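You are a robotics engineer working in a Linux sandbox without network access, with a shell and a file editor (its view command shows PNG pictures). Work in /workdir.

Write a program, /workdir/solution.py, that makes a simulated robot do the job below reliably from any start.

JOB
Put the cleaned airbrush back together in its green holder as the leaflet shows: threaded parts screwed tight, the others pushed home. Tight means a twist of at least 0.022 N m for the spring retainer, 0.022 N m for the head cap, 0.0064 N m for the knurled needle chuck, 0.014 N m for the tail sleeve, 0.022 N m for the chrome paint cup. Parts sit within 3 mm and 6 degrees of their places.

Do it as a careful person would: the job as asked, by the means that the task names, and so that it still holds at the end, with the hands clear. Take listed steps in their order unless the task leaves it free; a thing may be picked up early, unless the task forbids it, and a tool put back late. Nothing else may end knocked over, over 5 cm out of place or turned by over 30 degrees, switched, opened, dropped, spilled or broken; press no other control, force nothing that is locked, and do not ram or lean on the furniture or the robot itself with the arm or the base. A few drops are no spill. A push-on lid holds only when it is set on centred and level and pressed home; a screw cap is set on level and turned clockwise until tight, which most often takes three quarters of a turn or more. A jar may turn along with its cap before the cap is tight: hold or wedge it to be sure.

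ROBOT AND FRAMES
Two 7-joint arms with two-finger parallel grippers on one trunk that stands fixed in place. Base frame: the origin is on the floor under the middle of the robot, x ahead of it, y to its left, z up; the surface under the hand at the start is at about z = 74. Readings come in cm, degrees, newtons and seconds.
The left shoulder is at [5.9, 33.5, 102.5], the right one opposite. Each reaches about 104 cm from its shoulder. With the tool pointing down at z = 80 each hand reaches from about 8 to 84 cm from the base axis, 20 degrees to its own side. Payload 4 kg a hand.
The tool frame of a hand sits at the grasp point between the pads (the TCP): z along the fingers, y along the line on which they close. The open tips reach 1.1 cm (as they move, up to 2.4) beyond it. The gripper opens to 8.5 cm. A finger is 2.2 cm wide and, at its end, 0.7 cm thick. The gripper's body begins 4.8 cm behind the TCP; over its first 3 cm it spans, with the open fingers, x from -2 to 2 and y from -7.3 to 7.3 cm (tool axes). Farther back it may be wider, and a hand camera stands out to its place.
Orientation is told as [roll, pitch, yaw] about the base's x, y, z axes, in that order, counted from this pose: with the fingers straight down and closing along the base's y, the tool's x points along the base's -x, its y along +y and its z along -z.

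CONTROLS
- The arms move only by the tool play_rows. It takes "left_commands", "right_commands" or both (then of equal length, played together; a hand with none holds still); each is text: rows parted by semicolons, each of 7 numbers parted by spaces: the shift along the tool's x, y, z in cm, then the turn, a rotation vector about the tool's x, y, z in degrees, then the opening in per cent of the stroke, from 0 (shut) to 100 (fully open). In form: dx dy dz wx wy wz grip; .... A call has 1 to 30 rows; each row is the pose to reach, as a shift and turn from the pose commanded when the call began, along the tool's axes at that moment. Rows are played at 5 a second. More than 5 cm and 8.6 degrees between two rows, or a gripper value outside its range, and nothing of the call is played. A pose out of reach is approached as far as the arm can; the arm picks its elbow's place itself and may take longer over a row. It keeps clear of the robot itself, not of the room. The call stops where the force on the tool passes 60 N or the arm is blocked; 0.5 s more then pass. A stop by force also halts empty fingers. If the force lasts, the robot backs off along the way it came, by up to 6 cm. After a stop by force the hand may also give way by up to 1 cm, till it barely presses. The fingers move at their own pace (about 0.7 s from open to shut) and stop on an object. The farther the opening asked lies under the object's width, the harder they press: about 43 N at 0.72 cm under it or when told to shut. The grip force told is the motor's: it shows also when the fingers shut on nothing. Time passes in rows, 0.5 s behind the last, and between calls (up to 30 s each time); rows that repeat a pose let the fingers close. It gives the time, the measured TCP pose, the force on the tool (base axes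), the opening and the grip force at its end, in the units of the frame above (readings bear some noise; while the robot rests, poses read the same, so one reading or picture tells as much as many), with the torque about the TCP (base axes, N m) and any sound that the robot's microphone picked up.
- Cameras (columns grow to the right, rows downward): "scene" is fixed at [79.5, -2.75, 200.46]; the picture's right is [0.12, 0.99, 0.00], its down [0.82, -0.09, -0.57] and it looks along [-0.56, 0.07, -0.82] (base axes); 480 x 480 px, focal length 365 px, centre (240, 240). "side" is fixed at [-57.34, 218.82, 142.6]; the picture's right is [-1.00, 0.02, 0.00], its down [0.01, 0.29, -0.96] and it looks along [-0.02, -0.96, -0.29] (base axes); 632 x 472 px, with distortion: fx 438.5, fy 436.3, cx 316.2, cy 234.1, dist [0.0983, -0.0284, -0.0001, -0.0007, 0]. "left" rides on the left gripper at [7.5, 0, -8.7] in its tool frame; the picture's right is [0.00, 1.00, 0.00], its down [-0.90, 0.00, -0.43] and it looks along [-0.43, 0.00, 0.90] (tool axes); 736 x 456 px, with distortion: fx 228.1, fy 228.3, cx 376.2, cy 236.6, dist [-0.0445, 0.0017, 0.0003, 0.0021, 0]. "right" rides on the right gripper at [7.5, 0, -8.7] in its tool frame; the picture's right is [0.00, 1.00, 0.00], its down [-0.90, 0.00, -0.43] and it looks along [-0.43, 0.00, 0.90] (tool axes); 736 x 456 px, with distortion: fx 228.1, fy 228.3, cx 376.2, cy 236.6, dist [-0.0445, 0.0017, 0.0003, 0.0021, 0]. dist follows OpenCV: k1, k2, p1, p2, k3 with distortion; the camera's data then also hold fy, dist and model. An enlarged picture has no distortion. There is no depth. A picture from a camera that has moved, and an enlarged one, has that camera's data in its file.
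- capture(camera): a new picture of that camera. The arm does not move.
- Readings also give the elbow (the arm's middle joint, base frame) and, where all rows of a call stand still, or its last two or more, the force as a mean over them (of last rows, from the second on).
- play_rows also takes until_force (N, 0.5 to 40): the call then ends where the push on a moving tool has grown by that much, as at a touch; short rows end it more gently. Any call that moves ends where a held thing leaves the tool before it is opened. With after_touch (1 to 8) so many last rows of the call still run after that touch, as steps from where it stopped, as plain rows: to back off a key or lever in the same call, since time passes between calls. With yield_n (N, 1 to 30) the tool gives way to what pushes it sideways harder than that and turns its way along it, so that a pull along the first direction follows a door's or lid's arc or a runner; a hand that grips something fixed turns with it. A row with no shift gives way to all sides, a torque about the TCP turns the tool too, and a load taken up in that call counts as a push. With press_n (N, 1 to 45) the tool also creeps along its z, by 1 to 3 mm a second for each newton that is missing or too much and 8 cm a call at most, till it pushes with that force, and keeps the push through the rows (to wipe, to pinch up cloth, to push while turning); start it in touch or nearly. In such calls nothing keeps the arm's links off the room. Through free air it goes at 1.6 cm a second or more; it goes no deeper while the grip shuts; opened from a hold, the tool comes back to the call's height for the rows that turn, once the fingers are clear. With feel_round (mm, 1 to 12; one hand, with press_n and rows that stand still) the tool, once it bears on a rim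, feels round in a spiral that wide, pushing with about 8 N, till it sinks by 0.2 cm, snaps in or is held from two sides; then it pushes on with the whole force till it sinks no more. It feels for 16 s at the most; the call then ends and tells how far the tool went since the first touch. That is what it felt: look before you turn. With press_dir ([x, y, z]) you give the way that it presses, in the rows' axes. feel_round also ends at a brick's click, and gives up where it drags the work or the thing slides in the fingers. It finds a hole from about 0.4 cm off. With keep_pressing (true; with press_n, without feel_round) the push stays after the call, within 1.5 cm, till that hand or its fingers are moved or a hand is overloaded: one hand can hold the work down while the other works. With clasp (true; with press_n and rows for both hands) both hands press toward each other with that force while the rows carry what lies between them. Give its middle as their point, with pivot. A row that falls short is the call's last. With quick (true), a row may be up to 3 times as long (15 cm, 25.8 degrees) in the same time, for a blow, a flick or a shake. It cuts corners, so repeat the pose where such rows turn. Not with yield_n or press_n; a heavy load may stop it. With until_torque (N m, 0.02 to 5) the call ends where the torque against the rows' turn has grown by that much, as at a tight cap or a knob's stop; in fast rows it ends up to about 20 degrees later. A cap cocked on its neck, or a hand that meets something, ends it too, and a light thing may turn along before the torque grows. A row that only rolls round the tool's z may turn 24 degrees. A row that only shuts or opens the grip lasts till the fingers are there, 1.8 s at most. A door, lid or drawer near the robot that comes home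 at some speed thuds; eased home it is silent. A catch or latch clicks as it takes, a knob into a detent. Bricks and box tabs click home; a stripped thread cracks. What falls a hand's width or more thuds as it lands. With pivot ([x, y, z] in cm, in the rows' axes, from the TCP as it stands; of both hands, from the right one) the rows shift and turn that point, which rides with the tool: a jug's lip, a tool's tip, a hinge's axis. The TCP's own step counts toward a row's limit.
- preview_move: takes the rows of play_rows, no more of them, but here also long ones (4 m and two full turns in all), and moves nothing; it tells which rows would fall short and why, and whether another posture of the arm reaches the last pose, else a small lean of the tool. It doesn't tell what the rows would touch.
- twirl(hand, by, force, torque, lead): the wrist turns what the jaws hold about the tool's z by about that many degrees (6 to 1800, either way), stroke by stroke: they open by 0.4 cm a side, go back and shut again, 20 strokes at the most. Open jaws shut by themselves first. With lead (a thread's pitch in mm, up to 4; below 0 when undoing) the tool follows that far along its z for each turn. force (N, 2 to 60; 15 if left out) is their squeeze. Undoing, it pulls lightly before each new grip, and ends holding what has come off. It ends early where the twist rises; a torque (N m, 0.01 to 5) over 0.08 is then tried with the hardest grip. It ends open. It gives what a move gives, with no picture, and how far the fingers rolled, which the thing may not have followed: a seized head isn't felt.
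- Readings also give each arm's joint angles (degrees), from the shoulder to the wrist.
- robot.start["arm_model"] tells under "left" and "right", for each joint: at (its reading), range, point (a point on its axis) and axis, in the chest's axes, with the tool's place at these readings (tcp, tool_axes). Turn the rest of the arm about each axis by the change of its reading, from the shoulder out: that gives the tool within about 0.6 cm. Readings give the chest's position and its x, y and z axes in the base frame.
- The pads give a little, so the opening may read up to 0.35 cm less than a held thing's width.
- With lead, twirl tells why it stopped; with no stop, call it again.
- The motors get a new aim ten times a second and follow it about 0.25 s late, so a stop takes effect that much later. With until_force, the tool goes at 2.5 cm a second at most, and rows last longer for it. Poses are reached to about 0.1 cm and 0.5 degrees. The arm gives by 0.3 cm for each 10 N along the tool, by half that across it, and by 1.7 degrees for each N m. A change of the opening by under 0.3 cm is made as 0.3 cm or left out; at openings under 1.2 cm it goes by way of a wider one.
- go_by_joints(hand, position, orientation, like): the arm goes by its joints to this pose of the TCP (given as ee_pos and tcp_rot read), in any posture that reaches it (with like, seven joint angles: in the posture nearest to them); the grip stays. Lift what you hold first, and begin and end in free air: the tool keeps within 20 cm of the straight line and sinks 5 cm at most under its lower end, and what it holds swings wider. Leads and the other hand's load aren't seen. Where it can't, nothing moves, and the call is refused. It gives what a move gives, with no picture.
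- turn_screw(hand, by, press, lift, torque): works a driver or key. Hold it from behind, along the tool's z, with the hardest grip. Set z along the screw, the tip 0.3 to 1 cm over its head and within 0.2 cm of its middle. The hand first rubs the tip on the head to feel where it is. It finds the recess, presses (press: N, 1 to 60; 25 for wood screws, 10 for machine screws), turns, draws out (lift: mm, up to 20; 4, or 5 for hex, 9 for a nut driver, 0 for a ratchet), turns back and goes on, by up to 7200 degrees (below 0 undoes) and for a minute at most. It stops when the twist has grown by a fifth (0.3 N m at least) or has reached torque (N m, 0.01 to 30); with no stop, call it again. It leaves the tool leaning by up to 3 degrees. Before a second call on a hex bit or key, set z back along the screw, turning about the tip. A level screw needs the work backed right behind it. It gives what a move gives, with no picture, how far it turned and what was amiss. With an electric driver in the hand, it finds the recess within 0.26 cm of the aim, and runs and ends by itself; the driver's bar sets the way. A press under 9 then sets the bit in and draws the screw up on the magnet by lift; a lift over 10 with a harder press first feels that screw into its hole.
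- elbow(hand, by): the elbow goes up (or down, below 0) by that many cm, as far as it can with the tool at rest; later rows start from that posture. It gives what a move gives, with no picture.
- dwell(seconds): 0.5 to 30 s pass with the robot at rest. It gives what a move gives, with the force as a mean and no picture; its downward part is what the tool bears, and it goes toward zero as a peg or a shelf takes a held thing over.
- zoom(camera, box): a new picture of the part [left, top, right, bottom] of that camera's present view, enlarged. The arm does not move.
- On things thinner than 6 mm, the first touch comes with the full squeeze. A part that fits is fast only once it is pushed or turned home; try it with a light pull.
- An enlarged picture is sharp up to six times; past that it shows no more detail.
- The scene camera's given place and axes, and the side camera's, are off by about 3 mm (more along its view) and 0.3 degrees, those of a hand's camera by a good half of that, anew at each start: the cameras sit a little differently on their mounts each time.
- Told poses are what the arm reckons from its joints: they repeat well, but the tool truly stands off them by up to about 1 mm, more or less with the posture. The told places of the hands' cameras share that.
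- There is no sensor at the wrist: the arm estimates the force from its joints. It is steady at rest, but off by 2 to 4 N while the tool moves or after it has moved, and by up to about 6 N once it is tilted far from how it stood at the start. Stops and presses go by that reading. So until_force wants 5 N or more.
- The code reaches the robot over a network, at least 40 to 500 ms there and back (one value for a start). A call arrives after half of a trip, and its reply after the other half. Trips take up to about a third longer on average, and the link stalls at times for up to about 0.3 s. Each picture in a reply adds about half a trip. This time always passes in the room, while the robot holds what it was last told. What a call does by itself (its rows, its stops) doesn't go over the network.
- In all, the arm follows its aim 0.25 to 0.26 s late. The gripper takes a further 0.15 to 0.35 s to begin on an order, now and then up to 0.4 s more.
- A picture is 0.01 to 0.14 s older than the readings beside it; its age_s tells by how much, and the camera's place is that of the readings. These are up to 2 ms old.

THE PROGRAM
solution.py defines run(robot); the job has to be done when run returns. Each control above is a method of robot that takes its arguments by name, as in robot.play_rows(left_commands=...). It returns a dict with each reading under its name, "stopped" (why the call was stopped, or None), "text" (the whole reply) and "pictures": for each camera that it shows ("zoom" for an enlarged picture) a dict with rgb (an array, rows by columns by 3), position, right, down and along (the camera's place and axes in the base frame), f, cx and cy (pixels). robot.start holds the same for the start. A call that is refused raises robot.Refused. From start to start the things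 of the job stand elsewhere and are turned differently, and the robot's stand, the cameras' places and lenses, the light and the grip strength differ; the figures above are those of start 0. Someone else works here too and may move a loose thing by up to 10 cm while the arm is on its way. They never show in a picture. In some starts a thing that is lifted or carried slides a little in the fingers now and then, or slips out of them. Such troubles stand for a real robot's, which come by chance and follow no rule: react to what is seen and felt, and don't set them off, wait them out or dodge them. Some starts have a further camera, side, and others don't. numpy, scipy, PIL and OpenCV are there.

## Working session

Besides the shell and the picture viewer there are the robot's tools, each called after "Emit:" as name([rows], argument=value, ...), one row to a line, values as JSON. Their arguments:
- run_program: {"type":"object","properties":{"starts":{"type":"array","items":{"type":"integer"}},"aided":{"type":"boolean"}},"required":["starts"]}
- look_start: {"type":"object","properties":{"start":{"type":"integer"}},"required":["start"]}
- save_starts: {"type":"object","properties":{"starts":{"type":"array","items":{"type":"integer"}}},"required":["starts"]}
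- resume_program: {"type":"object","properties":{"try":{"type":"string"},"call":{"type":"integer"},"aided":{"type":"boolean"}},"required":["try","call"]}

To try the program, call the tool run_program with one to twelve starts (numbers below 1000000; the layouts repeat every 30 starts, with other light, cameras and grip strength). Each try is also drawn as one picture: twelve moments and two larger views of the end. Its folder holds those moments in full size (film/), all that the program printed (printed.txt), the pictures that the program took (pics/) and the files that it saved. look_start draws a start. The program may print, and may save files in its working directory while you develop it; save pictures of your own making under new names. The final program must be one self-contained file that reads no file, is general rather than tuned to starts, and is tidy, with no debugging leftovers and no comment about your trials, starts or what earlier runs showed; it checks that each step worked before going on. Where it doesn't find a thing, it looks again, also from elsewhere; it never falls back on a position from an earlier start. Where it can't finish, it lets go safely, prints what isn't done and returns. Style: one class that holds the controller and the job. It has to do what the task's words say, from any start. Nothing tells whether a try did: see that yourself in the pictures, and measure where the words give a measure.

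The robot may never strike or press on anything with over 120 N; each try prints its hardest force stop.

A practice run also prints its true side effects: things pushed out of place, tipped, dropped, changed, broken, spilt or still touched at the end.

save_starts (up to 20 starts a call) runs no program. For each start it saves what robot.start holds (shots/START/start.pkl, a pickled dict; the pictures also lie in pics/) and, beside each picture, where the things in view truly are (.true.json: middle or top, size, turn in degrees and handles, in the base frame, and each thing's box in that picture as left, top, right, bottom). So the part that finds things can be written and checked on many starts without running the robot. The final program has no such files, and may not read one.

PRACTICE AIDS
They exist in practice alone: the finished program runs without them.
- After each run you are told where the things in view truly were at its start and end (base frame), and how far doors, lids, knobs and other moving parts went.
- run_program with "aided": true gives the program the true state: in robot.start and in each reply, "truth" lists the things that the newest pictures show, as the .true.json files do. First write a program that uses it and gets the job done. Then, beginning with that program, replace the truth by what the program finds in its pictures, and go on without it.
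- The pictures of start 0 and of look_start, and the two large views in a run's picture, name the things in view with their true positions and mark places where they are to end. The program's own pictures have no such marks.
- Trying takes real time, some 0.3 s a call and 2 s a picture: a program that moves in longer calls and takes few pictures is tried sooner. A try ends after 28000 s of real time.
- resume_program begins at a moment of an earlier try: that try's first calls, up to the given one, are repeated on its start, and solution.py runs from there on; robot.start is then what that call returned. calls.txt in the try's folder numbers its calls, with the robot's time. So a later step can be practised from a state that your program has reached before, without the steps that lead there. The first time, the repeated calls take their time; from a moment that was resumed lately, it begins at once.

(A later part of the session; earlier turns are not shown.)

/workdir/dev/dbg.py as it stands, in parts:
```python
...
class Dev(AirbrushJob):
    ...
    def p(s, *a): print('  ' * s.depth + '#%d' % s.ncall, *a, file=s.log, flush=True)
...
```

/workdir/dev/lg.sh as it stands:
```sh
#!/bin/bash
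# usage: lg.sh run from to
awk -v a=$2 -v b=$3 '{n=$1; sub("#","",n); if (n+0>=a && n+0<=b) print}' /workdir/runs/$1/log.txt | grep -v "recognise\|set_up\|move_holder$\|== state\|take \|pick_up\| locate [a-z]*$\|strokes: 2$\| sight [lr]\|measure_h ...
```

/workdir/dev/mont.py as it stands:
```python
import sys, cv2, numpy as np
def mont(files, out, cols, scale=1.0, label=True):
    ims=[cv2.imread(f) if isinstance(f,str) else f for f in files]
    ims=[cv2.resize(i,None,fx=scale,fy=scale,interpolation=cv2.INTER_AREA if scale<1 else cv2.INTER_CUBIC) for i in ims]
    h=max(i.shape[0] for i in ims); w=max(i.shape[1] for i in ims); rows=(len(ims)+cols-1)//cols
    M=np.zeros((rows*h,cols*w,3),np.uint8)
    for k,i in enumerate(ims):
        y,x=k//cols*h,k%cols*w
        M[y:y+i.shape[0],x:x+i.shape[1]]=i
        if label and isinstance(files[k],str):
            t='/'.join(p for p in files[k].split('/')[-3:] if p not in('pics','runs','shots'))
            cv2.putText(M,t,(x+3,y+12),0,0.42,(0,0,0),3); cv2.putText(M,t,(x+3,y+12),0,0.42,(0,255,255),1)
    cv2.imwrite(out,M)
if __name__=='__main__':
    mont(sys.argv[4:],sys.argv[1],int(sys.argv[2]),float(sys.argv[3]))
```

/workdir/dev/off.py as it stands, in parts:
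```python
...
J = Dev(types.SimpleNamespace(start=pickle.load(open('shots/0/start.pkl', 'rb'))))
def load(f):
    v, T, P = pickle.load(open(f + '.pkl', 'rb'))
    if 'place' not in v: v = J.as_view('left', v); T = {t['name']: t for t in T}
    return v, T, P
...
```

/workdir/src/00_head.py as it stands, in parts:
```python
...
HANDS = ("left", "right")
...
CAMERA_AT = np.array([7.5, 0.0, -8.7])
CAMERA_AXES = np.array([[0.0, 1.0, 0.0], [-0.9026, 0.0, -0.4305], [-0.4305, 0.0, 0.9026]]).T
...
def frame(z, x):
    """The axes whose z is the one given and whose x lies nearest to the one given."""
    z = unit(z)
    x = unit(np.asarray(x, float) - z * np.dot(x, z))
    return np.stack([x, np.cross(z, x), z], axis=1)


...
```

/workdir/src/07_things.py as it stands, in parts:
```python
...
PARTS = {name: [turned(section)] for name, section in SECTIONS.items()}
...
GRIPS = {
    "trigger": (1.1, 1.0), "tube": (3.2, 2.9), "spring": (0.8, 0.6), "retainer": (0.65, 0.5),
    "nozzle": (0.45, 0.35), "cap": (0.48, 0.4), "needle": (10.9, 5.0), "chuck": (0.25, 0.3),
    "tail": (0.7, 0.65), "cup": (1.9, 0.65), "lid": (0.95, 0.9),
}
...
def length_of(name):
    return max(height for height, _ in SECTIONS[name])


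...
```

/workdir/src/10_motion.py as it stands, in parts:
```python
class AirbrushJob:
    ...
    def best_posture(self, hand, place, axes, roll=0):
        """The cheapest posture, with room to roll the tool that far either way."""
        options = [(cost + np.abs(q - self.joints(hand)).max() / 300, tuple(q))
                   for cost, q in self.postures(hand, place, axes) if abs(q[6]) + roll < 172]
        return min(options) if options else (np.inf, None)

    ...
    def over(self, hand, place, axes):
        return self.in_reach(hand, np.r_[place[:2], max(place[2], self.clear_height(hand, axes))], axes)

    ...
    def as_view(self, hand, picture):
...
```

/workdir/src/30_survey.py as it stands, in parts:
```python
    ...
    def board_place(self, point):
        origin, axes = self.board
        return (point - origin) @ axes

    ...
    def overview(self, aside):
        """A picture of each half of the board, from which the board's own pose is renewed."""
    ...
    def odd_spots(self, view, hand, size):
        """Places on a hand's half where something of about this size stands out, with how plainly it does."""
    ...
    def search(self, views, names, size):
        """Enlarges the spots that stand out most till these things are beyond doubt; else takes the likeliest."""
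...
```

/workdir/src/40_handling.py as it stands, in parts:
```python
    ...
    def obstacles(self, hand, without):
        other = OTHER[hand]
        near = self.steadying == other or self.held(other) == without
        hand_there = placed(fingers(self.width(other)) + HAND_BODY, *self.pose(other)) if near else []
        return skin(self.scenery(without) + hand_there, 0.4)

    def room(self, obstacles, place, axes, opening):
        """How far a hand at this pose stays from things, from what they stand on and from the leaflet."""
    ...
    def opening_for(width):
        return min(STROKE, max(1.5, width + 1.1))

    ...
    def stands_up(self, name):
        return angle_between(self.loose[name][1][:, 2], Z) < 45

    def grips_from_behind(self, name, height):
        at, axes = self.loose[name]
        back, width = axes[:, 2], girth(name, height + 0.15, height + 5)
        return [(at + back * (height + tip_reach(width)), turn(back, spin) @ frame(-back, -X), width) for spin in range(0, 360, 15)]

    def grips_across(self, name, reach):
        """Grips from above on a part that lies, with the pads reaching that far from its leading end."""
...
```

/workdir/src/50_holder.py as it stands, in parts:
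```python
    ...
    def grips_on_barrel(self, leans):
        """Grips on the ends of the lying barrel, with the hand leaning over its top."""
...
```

```bash
cd /workdir; cat > /tmp/g1.py <<'EOF'
exec(open('/workdir/dev/off.py').read())
import re, collections
J.pose = lambda h: J.aim[h]
for run, name in (('054_start5', 'tube'), ('054_start5', 'spring'), ('056_start1', 'chuck'), ('056_start13', 'tube'), ('055_start5', 'barrel'), ('056_start12', 'cup'), ('054_start4', 'lid'), ('056_start2', 'barrel')):
    n = re.search(r'#(\d+) TROUBLE no hand can move the ' + name, open(f'runs/{run}/log.txt').read()).group(1)
    f = max((f for f in glob.glob(f'runs/{run}/state_*.pkl') if int(f.split('_')[-1][:-4]) <= int(n)), key=lambda f: int(f.split('_')[-1][:-4]))
    J.__dict__.update(pickle.load(open(f, 'rb')))
    if name not in J.loose: print(run, name, 'not in state'); continue
    at, axes = J.loose[name]
    grips = J.grips_on_barrel([0]) if name == 'barrel' else J.grips_from_behind(name, GRIPS[name][0]) if J.stands_up(name) else J.grips_across(name, GRIPS[name][1])
    print(run, name, 'board', J.board[0], 'at', J.board_place(at), axes[:, 2], 'grips', len(grips), 'holder', J.board_place(J.loose['holder'][0]), J.holding)
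    for h in HANDS:
        obs = J.obstacles(h, name)
        print('   ', h, [('%.1f/%.0f/%.0f' % (min(J.room(obs, p - a[:, 2] * b, a, J.opening_for(w)) for b in (0, 2, 4)), J.best_posture(h, p, a)[0], J.best_posture(h, J.over(h, p, a), a)[0])) for p, a, w in grips[:10]])
EOF
python3 /tmp/g1.py 2>&1 | sed "s/'//g"
```

```text
054_start5 tube not in state
054_start5 spring board [52.38 -7.15 74.9 ] at [-52.24   8.14 -74.9 ] [0. 0. 1.] grips 24 holder [-11.86   9.49  -0.22] {left: None, right: None}
    left [-66.0/inf/2, -66.0/inf/2, -66.0/inf/2, -66.0/inf/2, -66.0/inf/3, -66.0/inf/3, -66.0/inf/3, -66.0/inf/4, -66.0/inf/4, -66.0/inf/2]
    right [-66.0/inf/2, -66.0/inf/2, -66.0/inf/2, -66.0/inf/2, -66.0/inf/2, -66.0/inf/2, -66.0/inf/2, -66.0/inf/2, -66.0/inf/2, -66.0/inf/2]
056_start1 chuck not in state
056_start13 tube not in state
055_start5 barrel board [51.94 -6.52 74.9 ] at [-0.97  5.02  0.65] [-0.93 -0.38  0.  ] grips 2 holder [7.04 0.05 0.  ] {left: None, right: None}
    left [0.0/1/1, 0.0/1/2]
    right [0.0/3/4, 0.0/1/1]
056_start12 cup not in state
054_start4 lid board [42.28 -5.9  74.9 ] at [-42.26   6.04 -74.9 ] [0. 0. 1.] grips 24 holder [-11.48   9.44  -0.38] {left: None, right: None}
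    left [-65.8/inf/2, -65.8/inf/2, -65.8/inf/2, -65.8/inf/2, -65.8/inf/3, -65.8/inf/3, -65.8/inf/3, -65.8/inf/4, -65.8/inf/4, -65.8/inf/2]
    right [-65.8/inf/2, -65.8/inf/2, -65.8/inf/2, -65.8/inf/2, -65.8/inf/2, -65.8/inf/2, -65.8/inf/2, -65.8/inf/2, -65.8/inf/2, -65.8/inf/2]
056_start2 barrel board [46.55 -3.66 74.9 ] at [-1.33  5.79  0.65] [0.53 0.85 0.  ] grips 2 holder [6.93 0.24 0.  ] {left: None, right: None}
    left [0.0/1/2, 0.0/1/1]
    right [0.0/1/2, 0.0/1/1]
```

```bash
cd /workdir; dev/lg.sh 056_start1 544 568 | grep -v "  [lr] \[" | head -24; echo; dev/lg.sh 056_start13 262 298 | grep -v "  [lr] \[" | head -24; echo; dev/lg.sh 056_start2 95 220 | grep -v "  [lr] \[" | head -50;  grep -h TROUBLE runs/056_start2/log.txt | cut -c1-150
```

```text
#544 >> heard: thud | stopped (right hand): the held thing left the tool; the commanded pose is now the measured one
#544 TROUBLE the chuck has left the fingers ['travel', 'travel', 'hop', 'check_hold']
#544 recover
#550 find chuck
#556 -> chuck s0.34 [27.77  4.31 75.5 ] t23.1 h308.7 true [31.4, -2.2, 75.3] y136 t90
#558 -> chuck s0.59 [24.98  6.82 74.6 ] t19.5 h320.0 true [31.4, -2.2, 75.3] y136 t90
#558 fit_part chuck
#558 put_elsewhere chuck
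#558 TROUBLE no hand can move the chuck ['put_elsewhere', 'carry', 'give_up_place']
#558 recover
#558 find chuck
#562 -> chuck s0.17 [26.17  7.2  75.5 ] t159.3 h264.5 true [31.4, -2.2, 75.3] y136 t90
#564 -> chuck s0.43 [25.02  6.73 74.6 ] t18.2 h324.9 true [31.4, -2.2, 75.3] y136 t90
#566 -> chuck s0.40 [35.16 -9.98 75.5 ] t19.8 h286.0 true [31.4, -2.2, 75.3] y136 t90
#568 -> chuck s0.82 [ 30.95 -14.78  75.5 ] t16.6 h279.3 true [31.4, -2.2, 75.3] y136 t90
#568 fit_part chuck
#568 put_elsewhere chuck
#568 TROUBLE no hand can move the chuck ['put_elsewhere', 'carry', 'give_up_place']
#568 recover
#568 recover False

#263 -> r [39.07, -7.3, 80.6] F [-0.5  0.9  0.6] w 0.47 45 [0.0, 0.1, -120.1] [  66.   40.   42.  112.  141.  -44. -121.]
#265 >> stopped in row 5 (right hand): the held thing left the tool; the commanded pose is now the measured one
#265 TROUBLE the tube has left the fingers ['rise', 'move', 'play', 'check_hold']
#265 recover
#268 find tube
#274 -> tube s0.22 [26.06  6.19 76.2 ] t3.6 h297.4 true [39.1, -7.2, 77.1] y8 t0
#276 -> tube s0.41 [33.03  8.53 75.25] t94.1 h266.4 true [39.1, -7.2, 77.1] y8 t0
#278 -> tube s0.19 [28.89 11.55 76.71] t91.4 h283.4 true [39.1, -7.2, 77.1] y8 t0
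#280 -> tube s0.55 [ 31.96 -14.46  77.1 ] t3.3 h34.4 true [39.1, -7.2, 77.1] y8 t0
#282 -> tube s0.20 [32.57 -9.41 77.1 ] t5.7 h275.5 true [39.1, -7.2, 77.1] y8 t0
#284 -> tube s0.86 [33.64 15.47 75.25] t86.9 h266.6 true [39.1, -7.2, 77.1] y8 t0
#284 fit_part tube
#284 put_elsewhere tube
#284 TROUBLE no hand can move the tube ['put_elsewhere', 'carry', 'give_up_place']
#284 recover
#284 find tube
#288 -> tube s0.21 [26.04  6.18 76.2 ] t4.3 h300.0 true [39.1, -7.2, 77.1] y8 t0
#290 -> tube s0.31 [32.43  7.4  77.1 ] t4.7 h48.7 true [39.1, -7.2, 77.1] y8 t0
#292 -> tube s0.57 [33.21  9.27 76.71] t91.2 h85.8 true [39.1, -7.2, 77.1] y8 t0
#294 -> tube s0.20 [32.72 -8.48 75.25] t81.0 h302.4 true [39.1, -7.2, 77.1] y8 t0
#296 -> tube s0.21 [29.42  7.43 78.56] t3.5 h258.3 true [39.1, -7.2, 77.1] y8 t0
#298 -> tube s0.64 [33.64 15.46 75.25] t84.9 h266.8 true [39.1, -7.2, 77.1] y8 t0
#298 fit_part tube
#298 put_elsewhere tube

#96 fit8 locate s0.51 by [0.19 0.03 0.  ] [0. 0. 0.] 0.4s
#96 -> [53.65 -3.53 78.61] t0.0 h180.0 true [53.5, -3.5, 78.5] y0 t0
#98 -> l [53.38, -3.57, 81.19] F [-0.4  0.4 -0.2] w 1.85 51 [0.0, 0.0, 0.0] [ 58.  57.  42.  71. 142. -66. -13.]
#98 put_down left 179.9527570809699
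#106 >> left hand out of reach, approached as far as the arm can: row 7 (row 7: joint 7 at its end (1 is at the shoulder); short by 0.9 cm and 1.0 degrees)
#106 TROUBLE the left hand can't reach its aim ['let_go', 'shift', 'move', 'play']
#106 recover
#107 >> left hand out of reach, approached as far as the arm can: row 6 (row 6: joint 7 at its end (1 is at the shoulder); short by 0.6 cm and 1.0 degrees)
#109 seat_barrel
#109 TROUBLE no hand can move the barrel ['seat_barrel', 'take_barrel', 'carry', 'give_up_place']
#109 recover
#110 >> left hand out of reach, approached as far as the arm can: row 8 (row 8: joint 6, 7 at its end (1 is at the shoulder); short by 0.5 cm and 1.0 degrees)
#110 find barrel
#117 -> barrel s0.45 [45.2   0.86 75.55] t90.0 h329.2 true [44.1, 1.0, 75.5] y58 t89
#119 -> barrel s0.43 [44.14  1.41 75.55] t90.0 h149.4 true [44.1, 1.0, 75.5] y58 t89
#121 -> barrel s0.32 [58.12  6.18 75.55] t90.0 h269.7 true [44.1, 1.0, 75.5] y58 t89
#123 -> barrel s0.14 [ 39.37 -17.26  75.55] t90.0 h298.2 true [44.1, 1.0, 75.5] y58 t89
#125 -> barrel s0.12 [ 37.33 -20.2   75.55] t90.0 h282.3 true [44.1, 1.0, 75.5] y58 t89
#125 seat_barrel
#126 grasp left holder
#134 fit9 locate s0.70 by [0.19 0.   0.12] [-0.  -0.  -0.8] 2.9s
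#134 -> [53.67 -3.35 78.66] t0.0 h359.2 true [53.6, -3.3, 78.5] y179 t0
#138 fit10 locate s0.57 by [0.07 0.01 0.  ] [0. 0. 0.] 0.5s
#138 -> [53.74 -3.34 78.66] t0.0 h359.2 true [53.6, -3.3, 78.5] y179 t0
#142 -> l [53.99, -3.34, 81.17] F [0.8 0.9 1.6] w 1.85 51 [0.0, -0.1, -0.7] [ 57.  57.  42.  70. 142. -66. -12.]
#142 put_down left -179.23587638934436
#150 TROUBLE no hand can move the barrel ['seat_barrel', 'take_barrel', 'carry', 'give_up_place']
#150 recover
#152 Traceback (most recent call last):
    #76 TROUBLE stopped (right hand): the held thing left the tool; the commanded pose is now the measured one ['seat_barrel', 'reach', 'travel', 'hop
        #106 TROUBLE the left hand can't reach its aim ['let_go', 'shift', 'move', 'play']
    #109 TROUBLE no hand can move the barrel ['seat_barrel', 'take_barrel', 'carry', 'give_up_place']
    #150 TROUBLE no hand can move the barrel ['seat_barrel', 'take_barrel', 'carry', 'give_up_place']
```

```bash
cd /workdir; cat runs/056_start1/pics/021_zoom.json; echo; cat > dev/t_search.py <<'EOF'
exec(open('/workdir/dev/off.py').read())
import re, json
J.pose = lambda h: J.aim[h]; J.p = lambda *a: None
def cases(pattern='runs/05[3-6]_start*'):
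    out = []
    for d in sorted(glob.glob(pattern)):
        calls = [l.split() for l in open(d + '/calls.txt')]
        zooms = dict(zip([int(c[0]) for c in calls if c[-1] == 'zoom'], sorted(glob.glob(d + '/pics/*_zoom.png'))))
        L = open(d + '/log.txt').read().split('\n'); lost = None
        for i, l in enumerate(L):
            m = re.search(r'#(\d+) find (\w+)$', l)
            if m and m.group(2) in PARTS and int(m.group(1)) > 60:
                n, name = int(m.group(1)), m.group(2); rec = []; truth = None
                for k in range(i + 1, len(L)):
                    if 'REFUSED' in L[k] or '>>' in L[k]: continue
                    r = re.search(r'#(\d+) recognise (\w+)', L[k]); t = re.search(r'-> \w+ s(\S+) .*true \[(.*?)\] y(\S+) t(\d+)', L[k])
                    if r: rec.append((int(r.group(1)), r.group(2)))
                    elif t: truth = np.array(t.group(2).split(','), float), int(t.group(4))
                    else: break
                if rec and truth and os.path.exists(f'{d}/state_{n}.pkl'): out.append(dict(d=d, n=n, name=name, rec=rec, truth=truth, zooms=zooms))
    return out
def picture(c, call, hand):
    f = c['zooms'][call]; p = json.load(open(f[:-3] + 'json')); p['rgb'] = cv2.imread(f)[:, :, ::-1].copy()
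    ax = frame(p['along'], p['right']) @ CAMERA_AXES.T
    J.aim[hand] = np.array(p['position']) - ax @ CAMERA_AT, ax
    return p
def setup(c):
    J.__dict__.update(pickle.load(open(f"{c['d']}/state_{c['n']}.pkl", 'rb'))); J.steadying = None
    J.loose = {n: p for n, p in J.loose.items() if n != c['name'] and p[0][2] > 70 and abs(J.board_place(p[0])[1]) < 50}; J.refuted = []
    J.width = lambda h: 2.0; J.step_aside = lambda *a: None
    first = c['rec'][0][0]
    P = {h: picture(c, first - 1 + k, h) for k, h in enumerate(HANDS)}
    J.look = lambda h, *a: J.as_view(h, P[h])
    return J.overview(17)
if __name__ == '__main__':
    C = cases(); seen = set()
    for c in C:
        key = (c['d'], c['name'], tuple(np.round(c['truth'][0])))
        if key in seen: continue
        seen.add(key); views = setup(c); name = c['name']
        size = 1 if name == 'needle' else 2.5 if name in ('cup', 'lid', 'tail', 'tube') else 1.2
        spots = sorted((s for h, v in zip(HANDS, views) for s in J.odd_spots(v, h, size)), key=lambda s: -s[0])
        near = [k for k, s in enumerate(spots) if np.linalg.norm((s[1] - c['truth'][0])[:2]) < max(1.8, length_of(name) / 2)]
        print(c['d'][5:], c['n'], name, J.board_place(c['truth'][0]).round(1), 't%d' % c['truth'][1], 'rank', near[:1], 'of', len(spots), '%.2f' % spots[near[0]][0] if near else '', 'top', [('%.2f' % s[0], *np.round(J.board_place(s[1])[:2]).astype(int).tolist()) for s in spots[:3]])
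EOF
python3 dev/t_search.py | sed "s/'//g"
```

```text
{"position": [23.91, 18.83, 104.63], "right": [0.001, 1.0, -0.0015], "down": [0.9029, -0.0002, 0.4298], "along": [0.4298, -0.0017, -0.9029], "f": 1353.8, "cx": 366.9, "cy": -8.5, "age_s": 0.067}
053_start1 279 tube [ 1.9 -0.1  2.2] t0 rank [1] of 13 0.35 top [(0.38, -15, 3), (0.35, 2, 0), (0.33, 2, -1)]
053_start7 335 spring [ 1.3 -0.   0.7] t0 rank [6] of 30 0.57 top [(0.90, -15, -5), (0.86, -10, 3), (0.86, -14, 3)]
054_start0 267 nozzle [-10.6  16.2   0.3] t105 rank [3] of 23 0.73 top [(0.92, -15, 3), (0.83, -10, 3), (0.79, -13, 3)]
054_start0 516 cup [ 5.6 27.2  1.2] t68 rank [0] of 13 0.89 top [(0.89, 5, 27), (0.50, -14, 3), (0.42, -11, 3)]
054_start0 550 cup [ 2.  -0.1  1.2] t68 rank [0] of 11 0.82 top [(0.82, 1, -1), (0.76, 1, 0), (0.49, -14, 3)]
054_start0 610 cup [2.2 0.  1.1] t69 rank [0] of 11 0.81 top [(0.81, 1, -1), (0.74, 1, 0), (0.49, -14, 2)]
054_start0 710 lid [2.1 0.1 0.9] t0 rank [0] of 13 0.94 top [(0.94, 2, 0), (0.93, 2, 0), (0.52, -14, 3)]
054_start1 622 needle [-28.5  10.8 -70.2] t90 rank [] of 33  top [(0.83, -13, -14), (0.68, -15, 3), (0.67, -9, 15)]
054_start10 75 lid [-17.7  14.2   0. ] t180 rank [0] of 17 0.91 top [(0.91, -18, 14), (0.31, -9, -2), (0.23, 15, -20)]
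054_start10 477 cap [2.  0.  1.1] t0 rank [1] of 28 0.82 top [(0.87, -15, 2), (0.82, 2, 0), (0.73, 2, 1)]
054_start10 577 cup [-1.1 -1.9  1.2] t68 rank [0] of 16 0.89 top [(0.89, -2, -3), (0.74, -1, -2), (0.48, -15, 2)]
054_start10 645 cup [3.  0.2 1.7] t0 rank [0] of 15 0.93 top [(0.93, 3, 1), (0.92, 4, -1), (0.51, -15, 2)]
054_start12 463 cup [1.9 0.2 1.2] t68 rank [0] of 15 0.86 top [(0.86, 1, 0), (0.75, 1, 0), (0.47, -15, 2)]
054_start12 528 cup [1.9 0.  1.2] t68 rank [0] of 15 0.87 top [(0.87, 1, -1), (0.75, 1, -1), (0.46, -15, 2)]
054_start12 624 lid [2.  0.  0.9] t0 rank [0] of 12 0.94 top [(0.94, 2, 0), (0.93, 2, 0), (0.52, -15, 3)]
054_start16 386 needle [ -2.5 -25.5   5.9] t1 rank [29] of 33 0.17 top [(0.89, 3, -5), (0.85, -15, 3), (0.84, 15, 22)]
054_start16 549 chuck [2.1 0.  0.6] t0 rank [4] of 31 0.58 top [(0.85, 3, -5), (0.78, -15, 3), (0.76, -11, 3)]
054_start16 757 tail [2.1 0.  2.8] t0 rank [0] of 15 0.71 top [(0.71, 2, 0), (0.70, 2, -1), (0.42, -11, 3)]
054_start18 300 nozzle [-10.5  12.6   1.9] t105 rank [12] of 29 0.46 top [(1.00, 5, 30), (0.99, 4, -15), (0.97, 6, 21)]
054_start18 418 cap [1.9 8.6 0.6] t97 rank [6] of 28 0.84 top [(1.00, 5, 30), (0.99, 4, -16), (0.97, 6, 21)]
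054_start18 491 cup [ 5.4 19.7  1.2] t68 rank [2] of 15 0.74 top [(0.93, 5, 30), (0.81, 4, -15), (0.74, 6, 20)]
054_start18 570 cup [-0.4 30.8  1.2] t68 rank [2] of 15 0.73 top [(0.93, 5, 30), (0.81, 4, -15), (0.73, -1, 32)]
054_start18 616 lid [ 5.2 30.   1. ] t129 rank [0] of 15 0.93 top [(0.93, 5, 30), (0.81, 4, -15), (0.54, -11, 4)]
054_start3 376 cup [2.2 0.  1.1] t69 rank [0] of 14 0.81 top [(0.81, 1, -1), (0.73, 1, 0), (0.43, -15, 3)]
054_start3 492 lid [-0.6  2.9  0.9] t0 rank [0] of 13 0.93 top [(0.93, 0, 3), (0.92, -1, 3), (0.43, -15, 3)]
054_start3 573 lid [2.  0.  0.9] t0 rank [0] of 11 0.94 top [(0.94, 2, 0), (0.93, 2, 0), (0.53, -15, 3)]
054_start4 270 nozzle [-11.3  13.    1.9] t105 rank [7] of 21 0.37 top [(0.84, -14, 3), (0.68, -10, 3), (0.56, -10, 4)]
054_start4 310 nozzle [-11.3  13.    1.9] t105 rank [5] of 26 0.46 top [(0.85, -11, 4), (0.69, -14, 2), (0.54, -9, -13)]
054_start4 459 cup [ 1.7 -0.1  1.2] t68 rank [0] of 11 0.87 top [(0.87, 2, 0), (0.83, 2, 0), (0.42, -14, 3)]
054_start4 519 cup [11.6  7.1  1.2] t68 rank [0] of 10 0.89 top [(0.89, 11, 8), (0.42, -14, 3), (0.38, -10, 2)]
054_start4 588 lid [1.9 1.1 0.9] t0 rank [0] of 12 0.94 top [(0.94, 2, 1), (0.93, 2, 1), (0.41, -14, 3)]
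054_start4 671 lid [-13.6   4.6   2.6] t129 rank [2] of 9 0.31 top [(0.61, -13, 3), (0.56, -14, 3), (0.31, -14, 5)]
054_start5 181 tube [-12.2  -0.8   0.3] t93 rank [] of 6  top [(0.89, -7, -5), (0.88, -2, 4), (0.83, -6, 3)]
054_start5 314 spring [-13.1  -2.9   0.4] t91 rank [] of 18  top [(1.00, -16, 18), (1.00, -16, 18), (1.00, -16, 18)]
054_start5 460 retainer [1.7 0.3 0.8] t0 rank [] of 8  top [(0.98, -15, 4), (0.91, -15, 8), (0.91, -15, 4)]
054_start5 600 needle [-12.4   6.3   6.8] t94 rank [38] of 51 1.00 top [(1.00, -16, 19), (1.00, -16, 19), (1.00, -16, 19)]
054_start5 789 chuck [4.7 0.1 0.4] t90 rank [] of 7  top [(0.97, -15, 4), (0.86, -12, 0), (0.69, -15, 4)]
054_start5 953 tail [7.8 3.3 2.8] t0 rank [] of 4  top [(0.71, -12, 0), (0.61, -15, 4), (0.44, -14, 4)]
055_start0 284 nozzle [-11.2  12.9   1.9] t105 rank [9] of 24 0.30 top [(0.88, -15, 3), (0.76, -10, 3), (0.63, -13, 3)]
055_start0 440 cup [ 5.6 27.3  1.2] t68 rank [0] of 9 0.90 top [(0.90, 5, 27), (0.46, -14, 3), (0.37, -10, 3)]
055_start0 512 lid [ 11.7  30.7 -74. ] t0 rank [] of 10  top [(0.89, 5, 27), (0.51, -14, 3), (0.44, -11, 3)]
055_start0 751 tube [0.5 5.6 0.3] t93 rank [3] of 12 0.40 top [(0.89, 5, 27), (0.49, -14, 3), (0.44, -11, 3)]
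055_start0 836 spring [  2.5 -10.2   0.4] t90 rank [4] of 26 0.79 top [(0.99, 5, 28), (0.99, 4, 27), (0.90, -15, 3)]
055_start1 80 lid [-7.5  8.8  0.9] t0 rank [0] of 10 0.93 top [(0.93, -7, 9), (0.27, -9, -13), (0.26, -10, -20)]
055_start1 308 nozzle [-11.2  14.1   7. ] t99 rank [12] of 22 0.34 top [(0.93, -15, 3), (0.86, -11, 3), (0.66, -7, 12)]
055_start1 393 tube [-11.4  -1.1   0.3] t93 rank [0] of 14 0.51 top [(0.51, -11, 0), (0.43, -11, 1), (0.34, -15, 3)]
055_start10 288 nozzle [-11.1  20.2   0.3] t105 rank [2] of 29 0.68 top [(0.94, -15, 3), (0.81, -11, 3), (0.68, -11, 20)]
055_start10 405 nozzle [-11.4  13.7   6.1] t172 rank [] of 26  top [(0.94, -15, 3), (0.86, -11, 3), (0.58, -10, 2)]
055_start12 82 cup [-13.6 -10.5   1.7] t0 rank [0] of 7 0.76 top [(0.76, -14, -10), (0.30, -9, -2), (0.20, -9, -13)]
055_start13 263 nozzle [-11.1  12.5   2.5] t0 rank [15] of 25 0.17 top [(0.87, -15, 3), (0.69, -11, 3), (0.60, -7, 12)]
055_start18 264 nozzle [-11.6  13.8   2.5] t180 rank [14] of 21 0.23 top [(0.86, -15, 3), (0.70, -10, 2), (0.66, -10, 3)]
055_start18 614 retainer [-10.   -2.1   0.6] t90 rank [0] of 20 0.97 top [(0.97, -10, -3), (0.95, -10, -2), (0.90, -15, 3)]
055_start3 261 nozzle [-11.4  14.2   7.1] t94 rank [10] of 21 0.37 top [(0.88, -15, 3), (0.66, -11, 3), (0.57, -9, -13)]
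055_start4 309 nozzle [-8.4 18.3  0.3] t90 rank [3] of 28 0.60 top [(0.82, -14, 3), (0.72, -10, 3), (0.62, -10, 4)]
055_start4 583 lid [-11.4  12.1   9. ] t31 rank [] of 18  top [(0.87, 2, 0), (0.84, 2, -1), (0.33, -10, 4)]
055_start4 721 chuck [-5.8 -8.6  0.4] t90 rank [8] of 26 0.48 top [(1.00, 3, 1), (0.99, 3, -1), (0.95, 3, -1)]
055_start7 225 nozzle [-11.1  14.3   6.8] t110 rank [10] of 26 0.37 top [(0.89, -10, 3), (0.87, -14, 3), (0.84, -15, -5)]
055_start7 539 cap [-10.8  18.3   0.6] t97 rank [6] of 24 0.73 top [(0.95, -10, 3), (0.93, -14, 3), (0.91, -15, -4)]
056_start0 296 cup [ 5.4 27.1  1.2] t68 rank [0] of 2 0.88 top [(0.88, 5, 27), (0.15, 9, 31)]
056_start1 367 tube [-12.4   2.5   1.3] t120 rank [1] of 4 0.66 top [(0.82, -11, 5), (0.66, -12, 2), (0.63, -12, 2)]
056_start1 480 needle [-12.4   4.    6.4] t99 rank [0] of 11 1.00 top [(1.00, -11, 5), (0.98, -12, 3), (0.97, -12, 2)]
056_start1 550 chuck [-9.1 -5.9  0.4] t90 rank [5] of 13 0.57 top [(1.00, -11, 5), (0.97, -12, 3), (0.97, -12, 2)]
056_start13 268 tube [ -2.2 -11.7   2.2] t0 rank [] of 8  top [(0.81, -11, 5), (0.66, -15, 2), (0.58, -11, 2)]
056_start13 368 needle [-11.8   4.    6.6] t97 rank [0] of 12 1.00 top [(1.00, -11, 5), (0.96, -15, 2), (0.94, -11, 4)]
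056_start13 519 chuck [-11.4   3.    2.2] t180 rank [2] of 15 0.90 top [(0.99, -11, 5), (0.95, -15, 2), (0.90, -11, 4)]
056_start16 279 retainer [-13.4   5.2   2.2] t90 rank [30] of 32 0.10 top [(0.86, 15, -20), (0.83, 15, -13), (0.77, -15, 3)]
056_start16 480 tail [ -8.5 -11.    0.6] t94 rank [0] of 17 0.87 top [(0.87, -8, -12), (0.44, 15, -22), (0.42, 15, -11)]
056_start18 375 needle [ -2.7 -25.4   5.9] t1 rank [] of 15  top [(1.00, -11, 6), (0.98, -15, 3), (0.89, -11, 3)]
056_start7 386 cap [-9.5 15.6  0.6] t97 rank [] of 7  top [(1.00, -10, 6), (0.94, -14, 3), (0.85, -10, 3)]
```

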